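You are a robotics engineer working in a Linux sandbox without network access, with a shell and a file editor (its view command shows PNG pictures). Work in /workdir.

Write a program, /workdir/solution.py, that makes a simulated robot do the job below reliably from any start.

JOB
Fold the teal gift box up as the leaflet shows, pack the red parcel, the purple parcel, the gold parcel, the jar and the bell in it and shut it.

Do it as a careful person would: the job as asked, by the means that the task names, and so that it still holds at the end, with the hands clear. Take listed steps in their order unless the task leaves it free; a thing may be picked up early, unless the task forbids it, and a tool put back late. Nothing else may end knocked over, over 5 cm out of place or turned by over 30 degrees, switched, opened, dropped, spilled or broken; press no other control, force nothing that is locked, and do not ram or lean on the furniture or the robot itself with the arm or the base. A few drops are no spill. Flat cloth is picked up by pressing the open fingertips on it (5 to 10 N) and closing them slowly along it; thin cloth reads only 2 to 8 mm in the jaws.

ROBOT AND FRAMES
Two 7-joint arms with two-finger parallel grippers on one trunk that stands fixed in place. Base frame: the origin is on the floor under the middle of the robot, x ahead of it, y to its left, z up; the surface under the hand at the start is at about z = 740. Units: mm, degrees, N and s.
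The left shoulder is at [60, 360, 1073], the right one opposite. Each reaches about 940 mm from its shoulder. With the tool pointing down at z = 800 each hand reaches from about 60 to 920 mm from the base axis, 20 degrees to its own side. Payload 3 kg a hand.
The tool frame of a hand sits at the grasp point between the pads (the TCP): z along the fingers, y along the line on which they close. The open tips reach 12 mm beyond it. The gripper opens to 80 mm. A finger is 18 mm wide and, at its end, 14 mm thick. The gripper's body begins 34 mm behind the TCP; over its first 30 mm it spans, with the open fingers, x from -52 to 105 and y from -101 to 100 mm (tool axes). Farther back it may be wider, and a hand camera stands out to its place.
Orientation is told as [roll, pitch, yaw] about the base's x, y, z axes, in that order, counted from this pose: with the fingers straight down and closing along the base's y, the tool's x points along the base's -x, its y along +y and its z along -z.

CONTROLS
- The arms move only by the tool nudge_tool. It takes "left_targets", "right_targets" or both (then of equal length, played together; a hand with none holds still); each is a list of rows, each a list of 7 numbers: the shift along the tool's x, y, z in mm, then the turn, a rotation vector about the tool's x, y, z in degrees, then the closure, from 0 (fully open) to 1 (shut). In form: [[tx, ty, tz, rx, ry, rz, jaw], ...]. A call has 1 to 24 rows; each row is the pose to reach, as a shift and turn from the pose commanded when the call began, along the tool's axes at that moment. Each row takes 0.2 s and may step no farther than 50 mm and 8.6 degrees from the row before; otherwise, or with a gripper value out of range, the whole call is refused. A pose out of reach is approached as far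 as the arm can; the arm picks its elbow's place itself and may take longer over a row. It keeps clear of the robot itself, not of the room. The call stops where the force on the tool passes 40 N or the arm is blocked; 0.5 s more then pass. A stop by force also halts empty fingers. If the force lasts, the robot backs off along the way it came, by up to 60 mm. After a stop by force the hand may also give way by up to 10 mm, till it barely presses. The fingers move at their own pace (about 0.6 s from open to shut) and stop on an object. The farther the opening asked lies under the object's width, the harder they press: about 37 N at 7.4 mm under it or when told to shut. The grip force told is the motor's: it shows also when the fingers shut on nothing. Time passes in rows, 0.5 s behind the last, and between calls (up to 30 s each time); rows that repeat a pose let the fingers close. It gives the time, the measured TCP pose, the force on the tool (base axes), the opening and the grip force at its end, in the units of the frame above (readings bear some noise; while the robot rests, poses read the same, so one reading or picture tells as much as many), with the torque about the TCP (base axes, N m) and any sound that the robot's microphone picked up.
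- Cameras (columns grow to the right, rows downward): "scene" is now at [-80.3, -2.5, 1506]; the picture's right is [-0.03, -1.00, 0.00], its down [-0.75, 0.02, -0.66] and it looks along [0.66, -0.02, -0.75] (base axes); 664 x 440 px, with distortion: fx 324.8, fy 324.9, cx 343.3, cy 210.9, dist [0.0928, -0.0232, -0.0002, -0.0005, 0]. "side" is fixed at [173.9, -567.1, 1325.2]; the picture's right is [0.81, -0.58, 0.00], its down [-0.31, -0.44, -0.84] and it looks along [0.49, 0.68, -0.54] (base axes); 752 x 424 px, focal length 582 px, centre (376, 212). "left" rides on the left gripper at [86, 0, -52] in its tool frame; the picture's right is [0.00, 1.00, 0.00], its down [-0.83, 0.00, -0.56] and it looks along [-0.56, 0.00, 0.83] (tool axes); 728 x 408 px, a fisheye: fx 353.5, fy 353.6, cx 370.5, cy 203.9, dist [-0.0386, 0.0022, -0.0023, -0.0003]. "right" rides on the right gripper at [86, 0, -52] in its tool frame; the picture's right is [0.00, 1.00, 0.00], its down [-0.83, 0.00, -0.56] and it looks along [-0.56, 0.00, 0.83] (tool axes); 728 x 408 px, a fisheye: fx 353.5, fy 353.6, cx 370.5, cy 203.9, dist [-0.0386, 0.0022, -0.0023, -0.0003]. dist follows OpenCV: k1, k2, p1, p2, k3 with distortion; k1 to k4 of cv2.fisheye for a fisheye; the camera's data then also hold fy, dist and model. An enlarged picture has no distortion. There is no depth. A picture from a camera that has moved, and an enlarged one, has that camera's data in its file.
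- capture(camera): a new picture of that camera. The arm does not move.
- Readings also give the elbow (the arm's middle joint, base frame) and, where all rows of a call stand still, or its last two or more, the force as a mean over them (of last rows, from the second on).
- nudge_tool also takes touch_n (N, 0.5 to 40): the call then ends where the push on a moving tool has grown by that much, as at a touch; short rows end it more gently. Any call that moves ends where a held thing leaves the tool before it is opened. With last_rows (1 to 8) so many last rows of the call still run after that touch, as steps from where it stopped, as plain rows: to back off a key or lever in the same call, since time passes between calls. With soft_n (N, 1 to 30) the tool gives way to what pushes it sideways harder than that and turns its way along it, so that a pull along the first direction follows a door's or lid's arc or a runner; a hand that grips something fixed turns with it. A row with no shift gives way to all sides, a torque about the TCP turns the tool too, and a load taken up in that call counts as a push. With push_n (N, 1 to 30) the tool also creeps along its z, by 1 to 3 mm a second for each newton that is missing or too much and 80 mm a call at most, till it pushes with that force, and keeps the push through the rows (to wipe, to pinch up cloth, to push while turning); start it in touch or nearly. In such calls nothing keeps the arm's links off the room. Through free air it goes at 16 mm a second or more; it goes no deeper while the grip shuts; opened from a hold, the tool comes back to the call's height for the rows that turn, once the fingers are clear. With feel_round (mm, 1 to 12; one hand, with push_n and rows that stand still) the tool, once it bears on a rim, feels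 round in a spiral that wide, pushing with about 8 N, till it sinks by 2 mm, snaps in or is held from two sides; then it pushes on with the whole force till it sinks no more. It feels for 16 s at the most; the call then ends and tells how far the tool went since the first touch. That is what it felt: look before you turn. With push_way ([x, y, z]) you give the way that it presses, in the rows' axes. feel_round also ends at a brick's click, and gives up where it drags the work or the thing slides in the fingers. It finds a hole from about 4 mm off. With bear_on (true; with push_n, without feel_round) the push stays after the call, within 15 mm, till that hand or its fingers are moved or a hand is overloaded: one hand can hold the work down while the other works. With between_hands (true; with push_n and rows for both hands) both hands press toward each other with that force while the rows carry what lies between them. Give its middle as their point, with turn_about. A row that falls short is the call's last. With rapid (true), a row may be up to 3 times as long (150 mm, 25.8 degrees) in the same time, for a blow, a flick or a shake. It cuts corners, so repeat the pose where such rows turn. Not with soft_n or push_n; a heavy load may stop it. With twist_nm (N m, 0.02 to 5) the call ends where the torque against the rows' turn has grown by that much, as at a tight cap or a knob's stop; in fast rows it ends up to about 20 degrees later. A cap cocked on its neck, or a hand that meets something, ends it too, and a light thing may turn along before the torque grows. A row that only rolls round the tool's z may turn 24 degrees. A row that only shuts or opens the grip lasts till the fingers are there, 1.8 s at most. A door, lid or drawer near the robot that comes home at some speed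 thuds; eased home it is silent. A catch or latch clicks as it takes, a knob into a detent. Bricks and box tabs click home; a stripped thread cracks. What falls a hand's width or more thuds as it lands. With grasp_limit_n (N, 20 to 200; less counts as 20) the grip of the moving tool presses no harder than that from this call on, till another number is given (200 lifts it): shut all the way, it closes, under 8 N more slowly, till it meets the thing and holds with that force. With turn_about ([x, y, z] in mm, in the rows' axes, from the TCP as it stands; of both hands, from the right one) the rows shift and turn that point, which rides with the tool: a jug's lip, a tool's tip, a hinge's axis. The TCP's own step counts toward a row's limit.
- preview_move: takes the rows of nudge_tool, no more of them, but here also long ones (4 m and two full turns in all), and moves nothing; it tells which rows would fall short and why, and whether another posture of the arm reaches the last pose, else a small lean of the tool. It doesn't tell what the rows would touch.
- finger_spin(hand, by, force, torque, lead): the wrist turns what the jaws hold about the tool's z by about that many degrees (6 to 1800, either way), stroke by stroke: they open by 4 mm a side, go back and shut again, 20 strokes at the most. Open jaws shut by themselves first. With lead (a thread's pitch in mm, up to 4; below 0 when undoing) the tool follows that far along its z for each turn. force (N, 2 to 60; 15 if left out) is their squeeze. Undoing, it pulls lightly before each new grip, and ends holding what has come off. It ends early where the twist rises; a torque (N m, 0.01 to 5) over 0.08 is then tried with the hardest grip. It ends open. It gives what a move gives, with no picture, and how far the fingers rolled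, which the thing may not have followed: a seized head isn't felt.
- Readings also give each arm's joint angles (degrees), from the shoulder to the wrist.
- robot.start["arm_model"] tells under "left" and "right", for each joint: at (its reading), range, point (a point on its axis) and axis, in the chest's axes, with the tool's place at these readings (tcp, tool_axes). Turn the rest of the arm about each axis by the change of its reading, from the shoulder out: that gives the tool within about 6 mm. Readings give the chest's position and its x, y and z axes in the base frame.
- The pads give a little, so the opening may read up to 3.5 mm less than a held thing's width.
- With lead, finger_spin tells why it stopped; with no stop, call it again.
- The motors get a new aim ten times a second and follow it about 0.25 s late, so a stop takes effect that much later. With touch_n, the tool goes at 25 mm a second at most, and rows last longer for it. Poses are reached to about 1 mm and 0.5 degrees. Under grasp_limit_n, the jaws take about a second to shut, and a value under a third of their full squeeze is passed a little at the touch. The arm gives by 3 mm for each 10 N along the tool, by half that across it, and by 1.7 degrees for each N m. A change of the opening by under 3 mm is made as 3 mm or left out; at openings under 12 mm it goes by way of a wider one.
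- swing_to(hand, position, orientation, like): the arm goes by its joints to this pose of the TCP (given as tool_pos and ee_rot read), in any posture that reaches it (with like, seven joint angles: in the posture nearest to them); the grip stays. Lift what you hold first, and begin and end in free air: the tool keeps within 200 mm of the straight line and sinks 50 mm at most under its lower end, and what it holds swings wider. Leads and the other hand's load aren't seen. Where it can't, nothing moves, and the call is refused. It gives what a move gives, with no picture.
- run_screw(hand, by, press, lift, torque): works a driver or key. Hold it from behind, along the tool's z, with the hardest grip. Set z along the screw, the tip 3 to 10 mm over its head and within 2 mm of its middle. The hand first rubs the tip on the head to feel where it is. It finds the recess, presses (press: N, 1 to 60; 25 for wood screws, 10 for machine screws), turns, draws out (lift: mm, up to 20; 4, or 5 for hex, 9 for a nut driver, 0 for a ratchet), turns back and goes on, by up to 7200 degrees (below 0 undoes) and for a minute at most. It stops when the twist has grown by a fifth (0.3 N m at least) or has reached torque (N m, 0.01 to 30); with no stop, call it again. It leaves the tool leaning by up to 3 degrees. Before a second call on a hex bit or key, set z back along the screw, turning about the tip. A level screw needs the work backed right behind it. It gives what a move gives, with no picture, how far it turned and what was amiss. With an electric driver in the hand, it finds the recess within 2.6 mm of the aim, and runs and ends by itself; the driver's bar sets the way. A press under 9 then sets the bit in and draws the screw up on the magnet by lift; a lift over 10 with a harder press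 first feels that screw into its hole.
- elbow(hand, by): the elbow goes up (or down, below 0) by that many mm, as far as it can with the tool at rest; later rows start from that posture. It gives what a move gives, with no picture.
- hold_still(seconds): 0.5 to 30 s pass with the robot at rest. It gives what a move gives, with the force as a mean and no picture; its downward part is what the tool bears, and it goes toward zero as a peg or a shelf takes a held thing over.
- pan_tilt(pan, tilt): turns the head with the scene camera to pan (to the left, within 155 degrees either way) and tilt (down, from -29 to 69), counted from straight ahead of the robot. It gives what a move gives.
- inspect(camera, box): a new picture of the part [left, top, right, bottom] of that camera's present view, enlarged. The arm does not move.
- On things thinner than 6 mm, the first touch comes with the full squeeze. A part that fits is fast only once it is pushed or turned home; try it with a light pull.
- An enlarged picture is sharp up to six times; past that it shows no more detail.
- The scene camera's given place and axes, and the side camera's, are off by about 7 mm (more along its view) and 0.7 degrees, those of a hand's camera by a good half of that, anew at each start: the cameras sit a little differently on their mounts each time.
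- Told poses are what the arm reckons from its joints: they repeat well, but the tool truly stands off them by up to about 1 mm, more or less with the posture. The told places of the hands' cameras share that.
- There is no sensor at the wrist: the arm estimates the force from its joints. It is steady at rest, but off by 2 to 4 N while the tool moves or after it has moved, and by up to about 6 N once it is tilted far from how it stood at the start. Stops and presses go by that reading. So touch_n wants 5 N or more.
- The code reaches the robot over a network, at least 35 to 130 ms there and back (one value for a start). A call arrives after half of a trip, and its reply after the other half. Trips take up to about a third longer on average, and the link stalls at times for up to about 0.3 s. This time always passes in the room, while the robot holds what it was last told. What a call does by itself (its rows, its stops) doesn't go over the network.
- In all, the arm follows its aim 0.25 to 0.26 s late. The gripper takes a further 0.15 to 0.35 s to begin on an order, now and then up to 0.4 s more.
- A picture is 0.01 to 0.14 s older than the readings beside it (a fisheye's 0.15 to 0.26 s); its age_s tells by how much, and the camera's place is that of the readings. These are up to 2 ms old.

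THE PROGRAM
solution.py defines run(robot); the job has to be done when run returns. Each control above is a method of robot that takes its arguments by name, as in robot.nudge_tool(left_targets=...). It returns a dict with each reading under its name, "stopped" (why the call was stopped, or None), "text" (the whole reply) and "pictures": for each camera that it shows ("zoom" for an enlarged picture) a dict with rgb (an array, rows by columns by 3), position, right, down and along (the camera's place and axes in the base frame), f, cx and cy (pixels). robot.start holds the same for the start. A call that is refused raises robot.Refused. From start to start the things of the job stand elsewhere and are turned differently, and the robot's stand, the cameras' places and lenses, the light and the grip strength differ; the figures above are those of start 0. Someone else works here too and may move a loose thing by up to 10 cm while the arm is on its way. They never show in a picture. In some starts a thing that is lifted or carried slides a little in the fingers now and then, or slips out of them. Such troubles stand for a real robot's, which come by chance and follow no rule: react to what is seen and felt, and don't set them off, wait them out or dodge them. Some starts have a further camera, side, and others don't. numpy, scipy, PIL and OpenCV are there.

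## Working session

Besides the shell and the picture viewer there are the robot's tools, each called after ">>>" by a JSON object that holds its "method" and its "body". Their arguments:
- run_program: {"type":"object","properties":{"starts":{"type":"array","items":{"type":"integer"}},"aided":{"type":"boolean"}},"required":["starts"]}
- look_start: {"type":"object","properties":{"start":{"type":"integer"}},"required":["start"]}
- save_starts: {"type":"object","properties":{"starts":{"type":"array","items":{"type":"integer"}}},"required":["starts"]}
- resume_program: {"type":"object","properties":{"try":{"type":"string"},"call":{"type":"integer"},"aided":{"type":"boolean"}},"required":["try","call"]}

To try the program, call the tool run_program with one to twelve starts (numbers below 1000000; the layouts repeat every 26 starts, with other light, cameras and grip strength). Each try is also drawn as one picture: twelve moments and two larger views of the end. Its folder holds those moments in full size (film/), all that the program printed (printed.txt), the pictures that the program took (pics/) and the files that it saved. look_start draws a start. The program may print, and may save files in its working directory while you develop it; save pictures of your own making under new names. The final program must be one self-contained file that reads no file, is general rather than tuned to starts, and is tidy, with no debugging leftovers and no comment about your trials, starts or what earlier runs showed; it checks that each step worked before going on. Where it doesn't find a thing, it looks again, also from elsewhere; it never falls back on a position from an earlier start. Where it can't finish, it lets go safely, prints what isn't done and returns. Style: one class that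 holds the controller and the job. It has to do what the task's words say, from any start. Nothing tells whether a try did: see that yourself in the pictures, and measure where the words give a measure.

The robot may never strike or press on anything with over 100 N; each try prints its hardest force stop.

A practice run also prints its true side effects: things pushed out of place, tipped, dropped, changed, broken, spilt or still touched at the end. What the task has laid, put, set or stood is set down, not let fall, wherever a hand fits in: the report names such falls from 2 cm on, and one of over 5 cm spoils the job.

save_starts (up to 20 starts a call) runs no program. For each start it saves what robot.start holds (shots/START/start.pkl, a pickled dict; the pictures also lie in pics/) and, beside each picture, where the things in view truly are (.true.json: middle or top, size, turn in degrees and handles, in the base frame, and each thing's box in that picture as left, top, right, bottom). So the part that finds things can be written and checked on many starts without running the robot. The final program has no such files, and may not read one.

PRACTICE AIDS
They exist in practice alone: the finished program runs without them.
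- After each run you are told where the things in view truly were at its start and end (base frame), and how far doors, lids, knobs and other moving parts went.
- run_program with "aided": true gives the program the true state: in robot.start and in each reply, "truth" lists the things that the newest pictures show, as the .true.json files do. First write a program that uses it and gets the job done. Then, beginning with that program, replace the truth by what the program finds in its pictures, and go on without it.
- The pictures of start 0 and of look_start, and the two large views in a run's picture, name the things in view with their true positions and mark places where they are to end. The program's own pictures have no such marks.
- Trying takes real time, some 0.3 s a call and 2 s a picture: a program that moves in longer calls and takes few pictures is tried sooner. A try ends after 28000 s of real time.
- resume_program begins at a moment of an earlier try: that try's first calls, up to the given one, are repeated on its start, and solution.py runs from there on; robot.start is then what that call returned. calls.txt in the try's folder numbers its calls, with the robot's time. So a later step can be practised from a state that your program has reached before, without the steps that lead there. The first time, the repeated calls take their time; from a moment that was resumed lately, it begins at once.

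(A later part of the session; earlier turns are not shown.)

```bash
cd /workdir && cat can.py c2.py; cat runs/044_start0/solution.py runs/048_start0/solution.py runs/050_start0/solution.py
```

```text
from fold import *
SH={'left':V(60,360,0),'right':V(60,-360,0)}
HAND={1:'right',-1:'left'}
up=lambda p,dz:(p[0]+UP*dz,*p[1:])
class Abort(Exception): pass
class Can(Job2):
    def park(s,h,z=200):
        sg=1 if h=='right' else -1
        return s.at((sg*300,20,z),s.T(90+sg*90),60)
    def move(s,soft=False,**k):
        r=super().move(**k)
        if not soft and (r['stopped'] or 'short by' in r['text']): s.show('ABORT'); raise Abort()
        return r
    def M(s,h): return s.B.T@np.array(s.last[h+'_moment'])*1000
    def carry(s,path,A=79):
        h='left'; R=s.T(-90)
        pose=lambda z,w:s.at((-121.5-2*(w>31),45,z),R,w,(0,0,12))
        s.go(h,pose(100,36),pose(24,36),pose(24,30),pose(24,0)); s.show('pinch',[h])
        cur=V(*s.o[:2],s.yaw); way=[up(pose(24,0),3)]
        for q in path:
            n=int(max(abs(q[2]-cur[2])/6,np.hypot(*(q-cur)[:2])/20))+1
            for x in np.linspace(cur,q,n+1)[1:]: s.setbox(*x); way.append(up(pose(24,0),3))
            cur=q
        s.go(h,*way,pose(24,0),pose(24,0)); s.show('carried',[h])
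        s.go(h,pose(24,30)); s.go(h,pose(90,30)); s.show('up',[h])
    def side(s,h,sg,a0,v,top=156,lean=-12):
        def push(a,out=0):
            a=max(a,a0); c=min(6,2.2/sin(min(a,90)))+max(0,a-135)/10-out; w=50 if a<60 else 30 if a<85 else 20
            if a<90: r,z=L*cos(a)+1.5*sin(a),max(3.5,1.5+L*sin(a)-1.5*cos(a)-6-a/25)
            else: r,z=(L-9)*cos(a)+1.5*sin(a),1.5+(L-9)*sin(a)-1.5*cos(a)
            if a>90: z-=c*sin(a-90); c*=cos(a-90)
            R=turn((0,sg,0),2)@s.T(-90*np.sign(v),lean*min(1,max(0,a-a0)/50))
            return s.at((sg*(121.5+r-c),v,z),R,w,(0,w/2*np.sign(R[0,1]*sg),12))
        s.go(h,*[up(push(0,13),dz) for dz in (90,25,8,2,0)],push(0,7),push(0,3),*[push(a) for a in (a0,a0+4,a0+9,a0+15,38,46)]); s.show('45',[h])
        s.go(h,*[push(a) for a in np.linspace(55,136,9)]); s.show('136',[h])
        s.go(h,*[push(a) for a in np.linspace(141,top,4)]); s.show('top',[h])
        s.call('hold_still',seconds=2); s.show('held',[h])
        s.go(h,push(140),push(120),push(102),push(92,3),push(90,14),up(push(90,14),70)); s.show('rel',[h])
    def press(s,h,u,v,psi,lean=-10,w=50,depth=7,roll=0):
        pose=lambda z:s.at((u,v,z),turn((0,1,0),roll)@s.T(psi,lean),w,(8,0,12))
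        s.go(h,pose(100),pose(25),pose(9),pose(5),pose(3),pose(3-depth/2),pose(3-depth)); s.show('hold',[h])
    def rock(s,h,sg,psi,D=9,P=24,top=28):
        H=V(sg*121.5,0,0); e=V(sg,0,0); ax=np.cross(UP,e); R1=s.T(psi); sy=np.sign(R1[:,1]@e)
        def inner(z,w,phi,wc): return s.at(H-e*D+UP*z,turn(ax,-phi)@R1,wc,(0,-sy*(w/2+9),12))
        def show(t): print('  ',t,s.tip(h,(0,sy*s.wd(h)/2,12)),s.tip(h,(0,-sy*(s.wd(h)/2+9),12)),f"{np.degrees(np.arcsin(sy*s.R(h)[2,1])):.1f} F{s.B.T@s.F(h)} w{s.wd(h)} g{s.g(h)}",s.angles())
        w=L+3+D-9
        s.go(h,*[inner(z,w,-2,w) for z in (70,30,12,7,5,3.5,2,0,-2)]); show('touch')
        zt=s.tip(h,(0,-sy*(w/2+9),12))[2]; k=np.clip(s.F(h)[2]/(zt+2),1.8,3); zi=zt-P/k
        wc=w-3.2
        s.go(h,inner(zi,w,-2,w),inner(zi,w,-2,wc),step=3); show(f'press k{k:.1f}')
        for i in range(4):
            if s.g(h)>11: break
            wc-=3.2; s.go(h,(None,None,J(wc))); show('sq')
        w=s.wd(h)+2
        s.go(h,*[inner(zi,w,phi,wc) for phi in (2,6,10,14,18)]); show('18')
        if s.g(h)<9: wc-=3.2; w-=1.5
        s.go(h,*[inner(zi,w,phi,wc) for phi in (18,20,23,26,top,top,top,top,top)]); show('rocked'); ok=s.g(h)>3
        s.go(h,inner(zi,w,20,wc),inner(zi,w,13,wc),inner(3,w,11,w+6),inner(6,w,11,w+6),inner(12,w,11,w+6),inner(70,w,3,w+6)); show('rel')
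        return ok
    def sides(s,a0,top=141,w=60,lean=-4):
        def push(sg,a,out=0):
            a=max(a,a0[sg]); c=min(6,1.9/sin(min(a,90)))-out
            if a<90: r,z=L*cos(a)+1.5*sin(a),max(3.5,1.5+L*sin(a)-1.5*cos(a)-7-a/45)
            else: r,z=(L-9)*cos(a)+1.5*sin(a),1.5+(L-9)*sin(a)-1.5*cos(a)
            if a>90: z-=c*sin(a-90)/2; c*=cos(a-90)
            return s.at((sg*(121.5+r-c),0,z),s.T(90+90*sg,lean),w,(-8.5,0,12))
        both=lambda f:s.move(left=f(-1),right=f(1)); m=min(a0.values())
        both(lambda sg:[up(push(sg,0,13),dz) for dz in (110,25,8,2,0)]); s.show('down')
        both(lambda sg:[push(sg,0,7),push(sg,0,3),*[push(sg,a) for a in (m,m+4,m+9,m+15,38,46)]]); s.show('45')
        both(lambda sg:[push(sg,a) for a in np.linspace(55,top,10)]); s.show('top')
        s.call('hold_still',seconds=4); s.show('held')
        both(lambda sg:[push(sg,120),push(sg,100),push(sg,80,3),push(sg,70,8),up(push(sg,70,8),70)]); s.show('rel')
    def hold(s,sg,u=55,v=0,lean=-10,w=50,depth=7):
        h=HAND[sg]; pose=lambda z:s.at((sg*u,v,z),s.T(90+90*sg,lean),w,(8,0,12))
        s.go(h,pose(100),pose(25),pose(9),pose(5),pose(3),pose(3-depth/2),pose(3-depth)); s.show('hold',[h])
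    def ear(s,sg,sv,A=87,top=160,z=24,dwell=1.5):
        h=HAND[sg]; R=s.T(90); sy=np.sign(R[0,1]*sg)
        def P(a,w,out=0,A=A):
            n=V(sg*sin(A),0,-cos(A)); e=V(0,sv,0)*cos(a)-n*sin(a); m=n*cos(a)+V(0,sv,0)*sin(a)
            c=V(sg*(121.5+(z+8)*cos(A)),sv*71,0)+e*(43 if a<90 else 34 if a<120 else 34+(a-120)/8)+m*(1.5+out)
            c+=V(sg*10*(a<90),sv*9,0); c[2]=z
            return s.at(c,R,w,(0,-sy*w/2,12))
        g=38*np.tan(np.radians(180-top))+3.2
        s.go(h,up(P(-60,64,9),70),P(-60,64,9),P(-48,60),*[P(a,56) for a in (-36,-24,-12,0,12,25,40,55,70,85,100,115)]); s.show('115',[h])
        s.go(h,P(125,42,A=88),P(135,42,A=88),P(145,28,A=89),P(top-5,28,A=90),P(top,g,A=90)); s.show(f'top g{s.g(h)}',[h])
        s.call('hold_still',seconds=dwell)
        s.go(h,P(145,40,A=88),P(130,56),P(115,56),P(100,56,2),P(91,56,8),up(P(91,56,8),60)); s.show('rel',[h])
    def lift(s,h,sv,u,v0,Ls,a,c,tilt,out=0,w=80,dz=8):
        R=turn((-sv,0,0),tilt)@s.T(180 if h=='right' else 0)
        return s.at((u,v0+sv*(Ls*cos(a)+1.5*sin(a)-c+out),1.5+Ls*sin(a)-1.5*cos(a)-dz),R,w,(0,w/2*np.sign(R[1,1]*sv),12))
    def front(s,u=42,t=22,lean=-12):
        h='right'; Rt=lambda t:turn((1,0,0),t)@s.T(180,lean); R=Rt(t); sy=np.sign(R[1,1])
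        ledge=lambda v,z:s.at((u,v,z),R,80,(0,-sy*40,-6))
        def B(a,out=0):
            if a<68: return ledge(-74-87*cos(a)-(1.5+out)*sin(a),1.5+87*sin(a)-(1.5+out)*cos(a))
            return s.at((u,-74-70*cos(a)-(1.5+out)*sin(a),1.5+70*sin(a)-(1.5+out)*cos(a)),R,80,(0,-sy*40,12))
        s.go(h,ledge(-186,110),ledge(-186,20),ledge(-186,-4),ledge(-174,-4),ledge(-162,-4),*[B(a) for a in (3,8,15,23,31,39,48,57,66,75,84,92,96,96)]); s.show('96',[h])
        s.go(h,B(84),B(70),B(58),B(48),B(45,8),up(B(45,8),10),ledge(-170,90),ledge(-185,125)); s.show('rel',[h])
    def roll(s,u=48,w=37,lean=-12):
        h='right'; Rt=lambda t:turn((1,0,0),t)@s.T(180,lean); sy=np.sign(Rt(0)[1,1]); d=lambda a:V(0,-cos(a),sin(a))
        def A(f,c,r,t,back,out=0,wc=w):
            top=min(90,max(c/2,c-12))
            return s.at(V(u,-74,1.5)+45*d(f)+7*d(f+top)+r*d(f+c)+(1.5+out)*d(f+c-90),Rt(t),wc,(0,sy*(wc/2+back),12))
        s.go(h,up(A(45,0,34,5,10,28),55),A(45,0,34,5,10,28),A(45,0,34,5,10,5),*[A(f,8,34,5,10) for f in (55,65,75,83,90)]); s.show('90',[h])
        for pts in (((90,22,34,5,10),(90,34,34,5,10),(90,46,35,5,10)),((90,58,36,8,10),(90,70,36,12,10)),((90,80,27,16,0),(90,90,27,16,0)),((90,100,27,16,0),(90,112,28,12,0)),((90,124,31,6,0),(90,135,36,0,0))):
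            s.go(h,*[A(*p,-3) for p in pts]); s.show(f'over {pts[-1]}',[h])
            if s.F(h)[2]>25: raise Abort()
        s.look((0,-70,20),120)
        for wc,z in ((28,17),(20,14),(12,12)):
            s.go(h,s.at((u,-76+wc/2,z),Rt(0),wc,(0,0,12))); s.show(f'w{wc} g{s.g(h)}',[h])
        s.go(h,s.at((u,-70.5,12),Rt(0),0,(0,0,12))); s.show(f'shut g{s.g(h)}',[h])
        s.go(h,s.at((u,-70.5,12),Rt(0),30,(0,0,12))); s.show(f'open',[h])
    def ratchet(s,h,sg,psi,P=22):
        e=V(sg,0,0); ax=np.cross(UP,e); R1=s.T(psi); sy=np.sign(R1[:,1]@e)
        def inner(z,w,phi,wc=None): return s.at(e*(121.5-D)+UP*z,turn(ax,-phi)@R1,w if wc is None else wc,(0,-sy*(w/2+9),12))
        def show(t): print('  ',t,s.tip(h,(0,sy*s.wd(h)/2,12))[::2],s.tip(h,(0,-sy*(s.wd(h)/2+9),12))[::2],f"{np.degrees(np.arcsin(sy*s.R(h)[2,1])):.1f} F{(s.B.T@s.F(h))[::2]} w{s.wd(h)} g{s.g(h)} t{s.last['time_s']}",np.array(s.last[h+'_joint angles']).astype(int)[[0,2,4,5]],s.angles())
        def squeeze(wc,g,n):
            for i in range(n):
                if s.g(h)>g: break
                wc-=3.2; s.go(h,(None,None,J(wc)),(None,None,J(wc))); show('sq')
            return wc
        w=51; D=10
        s.go(h,*[inner(z,w,-2) for z in (70,30,12,7,5,3.5,2,0,-2)]); show('touch')
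        zt=s.tip(h,(0,-sy*(w/2+9),12))[2]; k=np.clip(s.F(h)[2]/(zt+2),1.8,3); zi=zt-P/k
        for n,(D,wc) in enumerate(((10,44),(14,47),(13,35))):
            s.go(h,inner(zt+.3,w,-2),inner(zt+.3,(w+wc)/2,-2,wc),inner(zt+.3,wc,-2)); show('close')
            if n==2 and s.g(h)<9: break
            s.go(h,inner(zi,wc,-2),inner(zi,wc,-2,wc-3.2),step=4); show('sq')
            wc=squeeze(wc-3.2,12,2)
            seen=s.tip(h,(0,sy*s.wd(h)/2,12))[0]*sg-121.5-(44.5,43.4,41)[n]
            w=s.wd(h)+1
            if n==0: s.go(h,inner(zi,w,31,wc),turn=1.5)
            else:
                for phi in (9,20):
                    s.go(h,inner(zi,s.wd(h),phi,wc),turn=3); show(f'ph{phi}'); wc=squeeze(wc,8,1)
                s.go(h,inner(zi,s.wd(h),31,wc),turn=3)
            show('top'); w=s.wd(h)
            s.go(h,*[inner(zi,w,31,wc)]*3,inner(zt,w,31,wc),inner(zt+2,w+4,31,57),inner(zt+2,57,31),inner(zt+2,57,-2)); show('back'); w=57
            s.o=s.o+s.B@e*(seen-3); print('   est',s.o)
        s.go(h,inner(zt,20,-1,20),inner(zt+1,8,0,0),inner(zt+1,6,0,0)); show('shut')
from can import *
class C2(Can):
    def lift_side(s,h,sg,psi,P=22,D=10,tilt=10):
        e=V(sg,0,0); ax=np.cross(UP,e); R1=s.T(psi); sy=np.sign(R1[:,1]@e)
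        def inner(z,w,phi,wc=None): return s.at(e*(121.5-D)+UP*z,turn(ax,-phi)@R1,w if wc is None else wc,(0,-sy*(w/2+9),12))
        def show(t): print('  ',t,s.tip(h,(0,sy*s.wd(h)/2,12))[::2],f"{np.degrees(np.arcsin(sy*s.R(h)[2,1])):.1f} F{(s.B.T@s.F(h))[::2]} w{s.wd(h)} g{s.g(h)} t{s.last['time_s']}",s.angles())
        w=51; wc=44
        s.go(h,*[inner(z,w,-2) for z in (70,30,12,7,5,3.5,2,0,-2)]); show('touch')
        zt=s.tip(h,(0,-sy*(w/2+9),12))[2]; k=np.clip(s.F(h)[2]/(zt+2),1.8,3); zi=zt-P/k
        s.go(h,inner(zt+.3,w,-2),inner(zt+.3,(w+wc)/2,-2,wc),inner(zt+.3,wc,-2))
        s.go(h,inner(zi,wc,-2),inner(zi,wc,-2,wc-3.2),step=4); wc-=3.2; show('sq')
        for i in range(2):
            if s.g(h)>12: break
            wc-=3.2; s.go(h,(None,None,J(wc))); show('sq')
        w=s.wd(h)+1
        z0=s.tip(h,(0,sy*s.wd(h)/2,12))[2]
        s.go(h,inner(zi,w,31,wc),turn=2.5); show('top'); w=s.wd(h)
        s.call('hold_still',seconds=2)
        s.go(h,inner(zt,w,31,wc),inner(zt+2,w+4,31,54),inner(zt+2,54,31),inner(zt+8,54,0)); show('back')
        def outer(r,z,phi,w,wc=None): return s.at(e*(121.5+r)+UP*z,turn(ax,-phi)@R1,w if wc is None else wc,(0,sy*w/2,12))
        mid=lambda r,z,phi,w:s.at(e*(121.5+r)+UP*z,turn(ax,-phi)@R1,w,(0,0,12))
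        z=z0+2.2
        for w in (28,36):
            s.go(h,outer(50,z+10,-tilt,54),outer(48,z+5,-tilt,44,w),outer(46,z+2,-tilt,w),outer(43,z+.5,-tilt,w),outer(39,z,-tilt,w),outer(35,z,-tilt,w),outer(32,z,-tilt,w)); show('under')
            s.go(h,outer(32,z,-tilt,w-2,0),outer(32,z,-tilt,w-5,0),outer(32,z,-tilt,22,0),outer(32,z,-tilt,20,0)); show('shut')
            r=s.go(h,outer(32,z+4,-tilt,16,0),outer(32,z+9,-tilt,13,0),outer(32,z+15,-tilt,10,0),outer(30,z+21,-8,8,0),outer(28,z+26,-4,6,0),outer(25,z+30,0,6,0),soft=True); show('0')
            if not r['stopped']:
                psi=np.clip((s.wd(h)-2.6)*11,0,40)
                r=s.go(h,outer(10,41,psi,5,0),turn=4,step=4,soft=True); show(f'turn {psi:.0f}')
            if not r['stopped']: break
            s.go(h,(s.pos(h)+UP*15,None,J(54))); s.locate()
        s.call('hold_still',seconds=1)
        s.o=s.o+s.B@e*4; print('  est',s.o)
        s.go(h,mid(4,42,psi,64),mid(8,44,psi/2,64),mid(10,36,0,64),mid(10,14,0,64)); show('open')
        s.go(h,mid(8,14,0,0),mid(6,14,0,0),mid(4,17,0,0),mid(2,21,0,0),mid(0,25,0,0),mid(0,28,0,0)); show('deep')
        s.cmd[h]=(V(*s.cmd[h][0][:2],s.pos(h)[2]),s.cmd[h][1])
    def drag(s,h,path):
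        p=s.loc(s.cmd[h][0]); R=s.B.T@s.cmd[h][1]; pose=lambda dz:s.at(p+UP*dz,R,0)
        cur=V(*s.o[:2],s.yaw); way=[pose(4)]
        for q in path:
            n=int(max(abs(q[2]-cur[2])/6,np.hypot(*(q-cur)[:2])/20))+1
            for x in np.linspace(cur,q,n+1)[1:]: s.setbox(*x); way.append(pose(4))
            cur=q
        s.go(h,*way,pose(1),pose(1)); s.show('carried',[h])
    def let_go(s,h,sg):
        p=s.loc(s.cmd[h][0]); R=s.B.T@s.cmd[h][1]; e=V(sg,0,0)
        s.go(h,s.at(p,R,40),s.at(p+UP*70,R,40)); s.show('let go',[h])
    def side(s,h,sg,a0,v,psi=90,top=158,lean=0,dwell=8):
        R=s.T(psi,lean); sy=np.sign(R[0,1]*sg)
        def push(a,out=0):
            c=2+max(0,a-135)/10-out
            if a<90: r,z=L*cos(a)+1.5*sin(a),1.5+L*sin(a)-1.5*cos(a)-9
            else: r,z=(L-9)*cos(a)+1.5*sin(a),1.5+(L-9)*sin(a)-1.5*cos(a)
            if a>90: z-=c*sin(a-90); c*=cos(a-90)
            return s.at((sg*(121.5+r-c),v,z),R,0,(0,-sy*(13 if a<90 else 10),12))
        s.go(h,up(push(a0,16),70),push(a0,16),push(a0,5),*[push(a) for a in np.linspace(a0,136,10)]); s.show('136',[h])
        s.go(h,*[push(a) for a in np.linspace(141,top,4)]); s.show('top',[h])
        s.call('hold_still',seconds=dwell); s.show('held',[h])
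        s.go(h,push(140),push(120),push(102),push(92,3),push(90,14),up(push(90,14),70)); s.show('rel',[h])
import sys,os; sys.path.insert(0,'/workdir'); os.environ['ROBOT_DEV_LOG']='1'
from c2 import *
def run(robot):
    try: main(C2(robot))
    except Abort: pass
def main(s):
    s.locate(); first=abs(s.o[0]-568)<3
    s.lift_side('left',-1,-90)
    if not first or s.wd('left')<1: return
    s.drag('left',[V(510,180,0),V(490,195,-30),V(475,205,-60),V(480,190,-90)]); s.let_go('left',-1); s.locate()
    s.go('left',s.at((-200,0,150),s.T(0),50))
    s.lift_side('right',1,90); s.let_go('right',1); s.locate()
    s.press('left',-55,15,0); s.locate()
    s.side('right',1,s.ang('right side'),-20); s.locate()
    s.ear(1,-1); s.locate(); s.ear(1,1); s.locate()
    s.rise('left',70); s.go('left',s.at((-170,0,110),s.T(90),0))
    s.press('right',55,0,180); s.locate()
    s.side('left',-1,s.ang('left side'),-20); s.locate()
    s.ear(-1,1); s.locate(); s.ear(-1,-1); s.locate(); s.look()
    s.rise('right',100); s.sync('right')
    s.move(right=[s.at((120,-150,130),s.T(180),80)],left=[s.at((-80,30,120),s.T(-60),40)]); s.locate()
    s.press('left',-55,40,-60,lean=0,w=40); s.locate()
    s.front(); s.locate(); s.roll(); s.look()
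import sys,os; sys.path.insert(0,'/workdir'); os.environ['ROBOT_DEV_LOG']='1'
from c2 import *
def run(robot):
    try: main(C2(robot))
    except Abort: pass
def main(s):
    s.locate(); s.cmd['left']=(s.pos('left')-UP*6,s.R('left')); s.jaw['left']=J(50)
    s.side('right',1,59,-20); s.locate()
    s.ear(1,-1); s.locate(); s.ear(1,1); s.locate()
    s.rise('left',70); s.go('left',s.at((-170,0,110),s.T(90),0))
    s.press('right',55,0,180); s.locate()
    s.side('left',-1,59,-20); s.locate()
    s.ear(-1,1); s.locate(); s.ear(-1,-1); s.locate(); s.look()
    s.rise('right',100); s.sync('right')
    s.move(right=[s.at((120,-150,130),s.T(180),80)],left=[s.at((-80,30,120),s.T(0),80)]); s.locate()
    s.press('left',-55,82,0,lean=-10,w=80,depth=8); s.locate()
    s.front(30,lean=-14); s.locate(); s.look((0,-70,20),120); s.roll(30,lean=-14); s.look()
import sys,os; sys.path.insert(0,'/workdir'); os.environ['ROBOT_DEV_LOG']='1'
from c2 import *
def run(robot):
    try: main(C2(robot))
    except Abort: pass
def main(s):
    s.locate(); s.jaw['right']=J(37); h='right'
    s.rise('left',90); s.go('left',s.at((-220,60,140),s.T(0),80))
    P=lambda w,z,wc=None,t=0,lean=0,u=30:s.at((u,-75.5+w/2,z),turn((1,0,0),t)@s.T(180,lean),w if wc is None else wc,(0,0,12))
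    def show(t): s.show(f'{t} g{s.g(h)}',[h]); print([l for l in s.last['text'].split('\n') if 'click' in l or 'ound' in l])
    s.go(h,P(37,21),P(33,17,30),P(30,14),P(27,13,23),P(24,12,23),P(23,12)); show('23')
    s.go(h,P(20,12,0),P(18,12,0),P(18,12,0),P(18,12,0),grasp_limit_n=20); show('lim20')
    w=s.wd(h)
    s.go(h,P(w,15,0),P(w-1,18,0)); show('lift')
    for t in (12,-12,12,-12,0):
        if s.wd(h)<11: break
        s.go(h,P(s.wd(h),14,0,t),turn=6); show(f't{t}')
    if s.wd(h)>11:
        s.go(h,P(w,12,s.wd(h)+1),P(w-3,12,0),P(w-5,12,0),P(10,12,0),grasp_limit_n=200); show('full')
    s.go(h,P(10,12,6.5),P(10,12,6.5),grasp_limit_n=200); show('ease')
    s.go(h,P(10,2,6.5),step=2); show('down')
    s.go(h,P(10,4,6.5,0,8),P(10,4,6.5,0,14),P(10,1,6.5,0,16),turn=3,step=2,soft=True); show('palm')
    s.go(h,P(10,5,12.5,0,14)); show('12')
    s.go(h,P(10,12,30,0,0)); show('open'); s.look((0,-70,20),120)
```

```bash
cd /workdir && cat arm.py mock.py; cat /tmp/t3.py; cat q m p; cat fold.py
```

```text
from lib import *
class Arm:
    def __init__(s,m,chest):
        s.at=np.radians(m['at']); s.rng=np.radians(m['range']); s.pt=np.array(m['point'])+chest; s.ax=np.array(m['axis']); s.ax/=np.linalg.norm(s.ax,axis=1)[:,None]
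        s.tcp=np.array(m['tcp'])+chest; s.R=Rot.from_matrix(np.array(m['tool_axes']).T).as_matrix()
        s.K=[np.array([[0,-a[2],a[1]],[a[2],0,-a[0]],[-a[1],a[0],0]]) for a in s.ax]
    def fk(s,q):
        R=np.eye(3); t=np.zeros(3); P=[]; A=[]
        for i in range(7):
            P.append(R@s.pt[i]+t); A.append(R@s.ax[i]); d=q[i]-s.at[i]; K=s.K[i]
            Ri=np.eye(3)+np.sin(d)*K+(1-np.cos(d))*K@K
            t=t+R@(s.pt[i]-Ri@s.pt[i]); R=R@Ri
        return R@s.tcp+t,R@s.R,np.array(P),np.array(A)
    def ik(s,q,p,R,pull=0.0,home=None):
        q=q.copy()
        for it in range(200):
            t,Rt,P,A=s.fk(q)
            e=np.r_[(p-t)/1000,Rot.from_matrix(R@Rt.T).as_rotvec()*0.3]
            n=np.linalg.norm(e)
            if n<3e-4: break
            J=np.vstack([np.cross(A,t-P).T/1000,A.T*0.3]); e*=min(1,0.04/n)
            Ji=J.T@np.linalg.inv(J@J.T+1e-4*np.eye(6))
            dq=Ji@e
            if pull: dq+=(np.eye(7)-Ji@J)@(home-q)*pull*min(1,n/0.04)
            q=np.clip(q+dq,s.rng[:,0],s.rng[:,1])
        return q,n*1000
    def rods(s,q,inward):
        t,R,P,A=s.fk(q); W=P[4]; f=A[4]*np.sign(A[4]@(W-P[3])); sd=A[5]*inward; z=R[:,2]; x=R[:,0]; y=R[:,1]
        return [(P[0],P[2],65),(P[3]-55*A[3],P[3]+55*A[3],60),(W-350*f,W-190*f,58),(W-180*f+55*sd,W+95*sd,38),(W-5*sd,W+80*sd,52),(W,t-207*z,52),
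                (t-250*z,t-150*z,47),(t-128*z-55*y,t-128*z+55*y,42),(t-62*z-78*y,t-62*z+78*y,30),(t-92*z-75*y,t-92*z+75*y,33),
                (t-60*z+90*x,t-100*z+30*x,22),(t-60*z-36*x,t-60*z-36*x,25),(t-10*z-48*y,t-10*z+48*y,20)]
def balls(rods):
    C=[];r=[]
    for a,b,q in rods:
        n=int(np.linalg.norm(b-a)/25)+2; C.append(np.linspace(a,b,n)); r+=[q]*n
    return np.vstack(C),np.array(r)
def gap(A,B):
    return (np.linalg.norm(A[0][:,None]-B[0][None],axis=2)-A[1][:,None]-B[1][None]).min()
"""Kinematic stand-in for the robot: reports reach, joint margins and arm-arm gap."""
from arm import *
import copy,builtins
class Refused(Exception): pass
class Mock:
    Refused=Refused
    def __init__(s,n=0,state=None,quiet=False):
        s.start=pickle.load(open(f'/workdir/shots/{n}/start.pkl','rb')); st=state or s.start
        s.arm={h:Arm(s.start['arm_model'][h],np.array(s.start['chest position'])) for h in ('left','right')}
        s.q={h:np.radians(st[h+'_joint angles']) for h in s.arm}; s.w={h:st[h+'_gripper_width'] for h in s.arm}
        s.cmd={h:(np.array(st[h+'_tool_pos']),rot(st[h+'_ee_rot'])) for h in s.arm}; s.t=0; s.log=[]; s.quiet=quiet; s.tag=''
        s.start={**s.start,**s.read()}
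    def read(s):
        r={'stopped':None,'text':'','time_s':round(s.t,1),'pictures':{}}
        for h in s.arm:
            r.update({h+'_tool_pos':list(s.cmd[h][0]),h+'_ee_rot':list(rpy_of(s.cmd[h][1])),h+'_wrist_force':[0,0,12.],h+'_moment':[0,0,0],h+'_gripper_width':max(2.4,s.w[h]),h+'_grip_force':20.,h+'_joint angles':list(np.degrees(s.q[h])),h+'_elbow':list(s.arm[h].fk(s.q[h])[2][3])})
        return r
    def gap(s): return gap(balls(s.arm['left'].rods(s.q['left'],IN['left'])),balls(s.arm['right'].rods(s.q['right'],IN['right'])))
    def nudge_tool(s,left_targets=None,right_targets=None,**k):
        T={h:t for h,t in (('left',left_targets),('right',right_targets)) if t}; c0=dict(s.cmd); g=999; err=0; lim=(999,''); dq=0
        for i in range(len(next(iter(T.values())))):
            for h,t in T.items():
                p0,R0_=c0[h]; p=p0+R0_@np.array(t[i][:3]); R=R0_@Rot.from_rotvec(t[i][3:6],degrees=True).as_matrix()
                q,e=s.arm[h].ik(s.q[h],p,R); dq=max(dq,np.degrees(abs(q-s.q[h])).max()); s.q[h]=q; s.cmd[h]=(p,R); s.w[h]=80*(1-t[i][6]); err=max(err,e)
                m=np.degrees(np.minimum(q-s.arm[h].rng[:,0],s.arm[h].rng[:,1]-q)); lim=min(lim,(round(m.min()),f'{h[0]}j{m.argmin()+1}'))
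            g=min(g,s.gap()); s.t+=.2
        s.t+=.6; s.log.append((s.tag,round(g),round(err),lim,round(dq)))
        if not s.quiet: builtins.print(f'   mock {len(s.log)} {"".join(h[0] for h in T)} gap {g:.0f} err {err:.0f} lim {lim} dq {dq:.0f}')
        return s.read()
    def __getattr__(s,n): return lambda **k:s.read()
IN={'left':-1,'right':1}
def state(run,i):
    f=open(run+'/trace.pkl','rb'); L=[]
    try:
        while 1: L.append(pickle.load(f))
    except EOFError: pass
    return L[i-1][2]
import sys; sys.path.insert(0,'/workdir')
from mock import *
import builtins,solution,c5,c4,c2,can,fold,lib
for m in (c5,c4,c2,lib,can,fold): m.print=lambda *a,**k:None
r=Mock(0,state('/workdir/runs/050_start0',16),True); s=c5.C5(r); s.look=lambda *a:None; s.setbox(481,191,-90); s.locate=lambda *a:None
s.truth={t['name']:t for t in json.load(open('/workdir/shots/0/pics/000_scene.true.json'))['things']}
def show(t,*a):
    builtins.print(t,[l[1] for l in r.log],min([l[3] for l in r.log]or[0]),'err',max([l[2] for l in r.log]or[0]),'dq',max([l[4] for l in r.log]or[0])); r.log.clear()
s.show=show
solution.main(s); builtins.print(r.t)
#!/bin/bash
# logs of all starts of the last run: ./q [width] [grep pattern]
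n=$(ls /workdir/runs | tail -1 | cut -d_ -f1); date +%T
for d in /workdir/runs/${n}_*; do echo "== $(basename $d)"; grep -E "${2:-.}" $d/log.txt 2>/dev/null | sed 's/  */ /g; s/\.0\([],]\)/\1/g' | cut -c1-${1:-220}; tail -3 $d/printed.txt | cut -c1-200; done
#!/usr/bin/env python3
# montage of last run's pictures: ./m [run-offset|dir] pattern cols width [indices]
import sys,glob,cv2,numpy as np,os
a=sys.argv[1:]
d=sorted(glob.glob('/workdir/runs/*'))[-int(a[0])] if a[0].isdigit() else a[0]
fs=sorted(glob.glob(d+'/pics/'+a[1]+'.png')) or sorted(glob.glob(d+'/'+a[1]+'.png'))
cols=int(a[2]); w=int(a[3])
if len(a)>4: fs=eval('np.array(fs)['+a[4]+']').tolist()
ims=[]
for f in fs:
    i=cv2.imread(f); h=int(w*0.58); s=min(w/i.shape[1],h/i.shape[0]); i=cv2.resize(i,None,fx=s,fy=s,interpolation=cv2.INTER_AREA)
    c=np.zeros((h,w,3),np.uint8); c[:i.shape[0],:i.shape[1]]=i[:h,:w]; cv2.putText(c,os.path.basename(f)[:-4],(4,14),0,.5,(0,255,255),1); ims.append(c)
while len(ims)%cols: ims.append(ims[0]*0)
cv2.imwrite('/workdir/view/m.png',np.vstack([np.hstack(ims[i:i+cols]) for i in range(0,len(ims),cols)])); print(d,len(fs))
#!/bin/bash
d=$(ls -d /workdir/runs/*/ | tail -1); date +%T; echo $d; cat $d/log.txt 2>/dev/null | cut -c1-${1:-260}; tail -5 $d/printed.txt | cut -c1-200
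from prim import *
L=44.5
class Job2(Job):
    def wd(s,h): return s.last[h+'_gripper_width']
    def move(s,**k):
        r=super().move(**k)
        if 'short' in r['text']:
            print('  SHORT',[l for l in r['text'].split('\n') if 'short' in l][0][:200])
            for h in ('left','right'):
                if k.get(h) and np.linalg.norm(s.pos(h)-s.cmd[h][0])>12: s.sync(h)
        return r
    def look(s,p=(0,0,20),size=260,cam='side'):
        if not hasattr(s,'pics'): s.pics=pickle.load(open('/workdir/shots/0/start.pkl','rb'))['pictures']
        s.zoom(cam,s.W(*p),size)
    def rock(s,h,sg,D=9,P=24):
        H=V(sg*121.5,0,0); e=V(sg,0,0); ax=np.cross(UP,e); R1=s.T(-90); sy=np.sign(R1[:,1]@e)
        def inner(z,w,phi,wc): return s.at(H-e*D+UP*z,turn(ax,-phi)@R1,wc,(0,-sy*(w/2+9),12))
        def show(t): print('  ',t,s.tip(h,(0,sy*s.wd(h)/2,12)),s.tip(h,(0,-sy*(s.wd(h)/2+9),12)),f"{np.degrees(np.arcsin(sy*s.R(h)[2,1])):.1f} F{s.B.T@s.F(h)} w{s.wd(h)} g{s.g(h)}",s.angles())
        w=L+3+D-9
        s.go(h,*[inner(z,w,-2,w) for z in (70,30,12,7,5,3.5,2,0,-2)]); show('touch')
        zt=s.tip(h,(0,-sy*(w/2+9),12))[2]; k=np.clip(s.F(h)[2]/(zt+2),1.8,3); zi=zt-P/k
        wc=w-3.2
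        s.go(h,inner(zi,w,-2,w),inner(zi,w,-2,wc),step=3); show(f'press k{k:.1f}')
        for i in range(4):
            if s.g(h)>11: break
            wc-=3.2; s.go(h,(None,None,J(wc))); show('sq')
        w=s.wd(h)+2
        s.go(h,*[inner(zi,w,phi,wc) for phi in (2,6,10,14,18,22,22,22,22,22)]); show('rocked'); ok=s.g(h)>3
        s.go(h,inner(zi,w,14,wc),inner(zi,w,7,wc),inner(3,w,6,w+6),inner(6,w,6,w+6),inner(12,w,6,w+6),inner(70,w,0,w+6)); show('rel')
        return ok
    def sides(s,a0=12,top=142,w=50):
        def push(sg,a,out=0):
            c=min(5,1.75/sin(min(a,90)))-out
            if a<90: r,z=L*cos(a)+1.5*sin(a),max(3,1.5+L*sin(a)-1.5*cos(a)-7-a/45)
            else: r,z=(L-9)*cos(a)+1.5*sin(a),1.5+(L-9)*sin(a)-1.5*cos(a)
            if a>90: z-=c*sin(a-90); c*=cos(a-90)
            R=turn((0,sg,0),2)@s.T(-90*sg,-10*min(1,max(0,a-a0)/50))
            return s.at((sg*(121.5+r-c),sg*50,z),R,w,(0,w/2*np.sign(R[0,1]*sg),12))
        up=lambda p,dz:(p[0]+UP*dz,*p[1:])
        both=lambda f:s.move(left=f(1),right=f(-1))
        both(lambda sg:[up(push(sg,a0,11),dz) for dz in (90,25,8,2,0)]); s.show('down')
        both(lambda sg:[push(sg,a0,5),push(sg,a0,2),*[push(sg,a) for a in (a0,a0+3,a0+7,a0+12,30,38,46)]]); s.show('45')
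        both(lambda sg:[push(sg,a) for a in np.linspace(55,top,10)]); s.show('top')
        s.call('hold_still',seconds=5); s.show('held')
        both(lambda sg:[push(sg,120),push(sg,100),push(sg,80,3),push(sg,70,6),up(push(sg,70,6),70)]); s.show('rel')
    def pinch(s,h,sg,v,lean,psi):
        R=s.T(psi,lean); P=lambda u,z,w:s.at((sg*u,v,z),R,w,(0,0,12))
        s.go(h,P(126,100,36),P(126,28,36),P(122,28,36),P(122,28,0)); s.show('pinch',[h])
    def unpinch(s,h):
        p,R=s.cmd[h]; s.go(h,(p,R,J(36)),(p+UP*75,))
    def ear(s,h,su,sv,psi0,top=150,r=38,out=6,dwell=4):
        way=su*sv
        def P(a,back=0,z=27):
            d=V(-su*sin(a),sv*cos(a),0); m=V(su*cos(a),sv*sin(a),0)
            R=s.T(psi0+way*(a*.5-7.5)); mm=Rz(way*(a*.5-7.5+45))@V(su,0,0)
            off=V(-8.5*np.sign(R[:,0]@mm),-12*np.sign(R[:,1]@mm),12)
            return s.at(V(su*(121.5+out),sv*71,z)+d*r+m*(1.5+back),R,0,off)
        s.go(h,P(0,8,100),P(0,8),*[P(a) for a in np.linspace(5,top,11)]); s.show('ear',[h])
        s.call('hold_still',seconds=dwell)
        s.go(h,P(top-17),P(top-34),P(top-51),P(top-68,3),P(top-68,3,100)); s.show('rel',[h])
    def hold(s,h,u,v,psi,lean,w=60,depth=8):
        R=s.T(psi,lean); off=(8*np.sign(-lean),0,12)
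        pose=lambda z:s.at((u,v,z),R,w,off)
        s.go(h,pose(100),pose(25),pose(9),pose(5),pose(3),pose(3-depth/2),pose(3-depth)); s.show('hold',[h])
    def rise(s,h,dz=110):
        p,R=s.cmd[h]; s.go(h,(p+V(0,0,12),),(p+V(0,0,dz),))
    def side(s,h,sg,a0=9,top=143,w=50,v=50):
        def push(a,out=0):
            c=min(7,2.6/sin(min(a,90)))-out
            if a<90: r,z=L*cos(a)+1.5*sin(a),max(3,1.5+L*sin(a)-1.5*cos(a)-5-a/22)
            else: r,z=(L-9)*cos(a)+1.5*sin(a),1.5+(L-9)*sin(a)-1.5*cos(a)
            if a>90: z-=c*sin(a-90)/2; c*=cos(a-90)
            R=turn((0,sg,0),2)@s.T(-90,-10*min(1,max(0,a-a0)/50))
            return s.at((sg*(121.5+r-c),v,z),R,w,(0,w/2*np.sign(R[0,1]*sg),12))
        up=lambda p,dz:(p[0]+UP*dz,*p[1:])
        s.go(h,*[up(push(a0,13),dz) for dz in (90,25,8,2,0)],push(a0,7),push(a0,3),*[push(a) for a in (a0,a0+4,a0+9,a0+15,31,38,46)]); s.show('45',[h])
        s.go(h,*[push(a) for a in np.linspace(55,top,10)]); s.show('top',[h])
        s.call('hold_still',seconds=4)
        s.go(h,push(120),push(100),push(80,3),push(70,6),up(push(70,6),70)); s.show('rel',[h])
    def ear(s,h,su,sv,psi0,top=147,r=36,z=26,a0=45,dwell=4,down=4):
        way=su*sv
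        def P(a,z,w): return s.at(V(su*121.5,sv*71,z)+V(-su*sin(a),sv*cos(a),0)*r,s.T(psi0+way*a),w,(0,0,12))
        def Q(z,w): return s.at(V(su*124,sv*(71+r),z),s.T(psi0+way*a0),w,(0,0,12))
        s.go(h,Q(90,40),Q(z,40),P(a0/2,z,40)[:1],P(a0,z,40),P(a0,z,0)); s.show('grip',[h])
        s.go(h,P(a0,z-down,0),*[P(a,z-down,0) for a in np.linspace(a0,top,13)[1:]]); s.show('top',[h])
        s.call('hold_still',seconds=dwell)
        s.go(h,*[P(a,z-down,0) for a in np.linspace(top,90,8)[1:]],P(90,z,0),P(90,z,24),P(90,90,24)); s.show('rel',[h])
    def front(s,u=-38):
        s.pinch('left',1,20,-15,-90); s.locate()
        p0,R=s.cmd['left']; E=V(0,-1,0); ax=np.cross(UP,E)
        def B(a,c,tilt,zmin=4,w=80):
            z=1.5+95*sin(a)-1.5*cos(a)-5-a/20; Rr=turn(ax,-tilt)@s.T(0)
            return s.at((u,-74-95*cos(a)-1.5*sin(a)+c,max(z,zmin)),Rr,w,(0,w/2*np.sign(Rr[:,1]@E),12))
        up=lambda p,dz:(p[0]+UP*dz,*p[1:])
        s.move(left=[(p0+UP*30,)]*5,right=[up(B(5,-8,-7),dz) for dz in (90,25,8,2,0)]); s.show('down')
        s.go('right',B(5,-3,-7),B(5,2,-7),B(5,6,-7),B(9,6,-5),B(13,6,-3)); s.show('edge')
        s.move(left=[(p0+UP*20,),(p0+UP*10,),(p0-UP*1,)],right=[B(17,6,0),B(21,6,0),B(26,5,0)]); s.show('26')
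        s.go('right',*[B(a,4,0) for a in np.linspace(33,95,10)]); s.show('95'); s.look()
        s.call('hold_still',seconds=2)
        s.go('right',B(80,0,0),B(65,0,0),B(50,-4,0),up(B(50,-4,0),45)); s.show('rel')
    def roll(s,u=-38,w=44):
        Rr=s.T(0); sy=np.sign(Rr[1,1])
        def A(v,z,wc=w,back=0): return s.at((u,v,z),Rr,wc,(0,sy*(w/2+back),12))
        def up(a,c=0): return A(-74-87*cos(a)-1.5*sin(a)+c,1.5+87*sin(a)-1.5*cos(a),back=10)
        s.go('right',A(-160,130,back=10),A(-160,62,back=10),*[up(a) for a in (50,60,70,80,90)]); s.show('up')
        def over(t):   # t: angle of the inner wall past upright
            top=min(t,90)*0.8 if t<110 else 72+min(18,(t-110)*.6)
            hv,hz=-74+7*sin(top),46.5+7*cos(top)
            if t<90: return A(hv+37*sin(t)-1.5*cos(t),hz+37*cos(t)+1.5*sin(t),back=10)
            return A(hv+27*sin(t)-1.5*cos(t),hz+27*cos(t)+1.5*sin(t))
        for ts in ((10,20,30,40,50),(60,70,80,89),(98,106,114),(122,130,136)):
            s.go('right',*[over(t) for t in ts]); s.show(f'over {ts[-1]}')
        s.look()
        for wc,z in ((32,22),(20,19),(0,18)):
            s.go('right',s.at((u,-70.5,z),Rr,wc,(0,0,12))); s.show(f'w{wc} g{s.g("right")}')
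        s.look()
```

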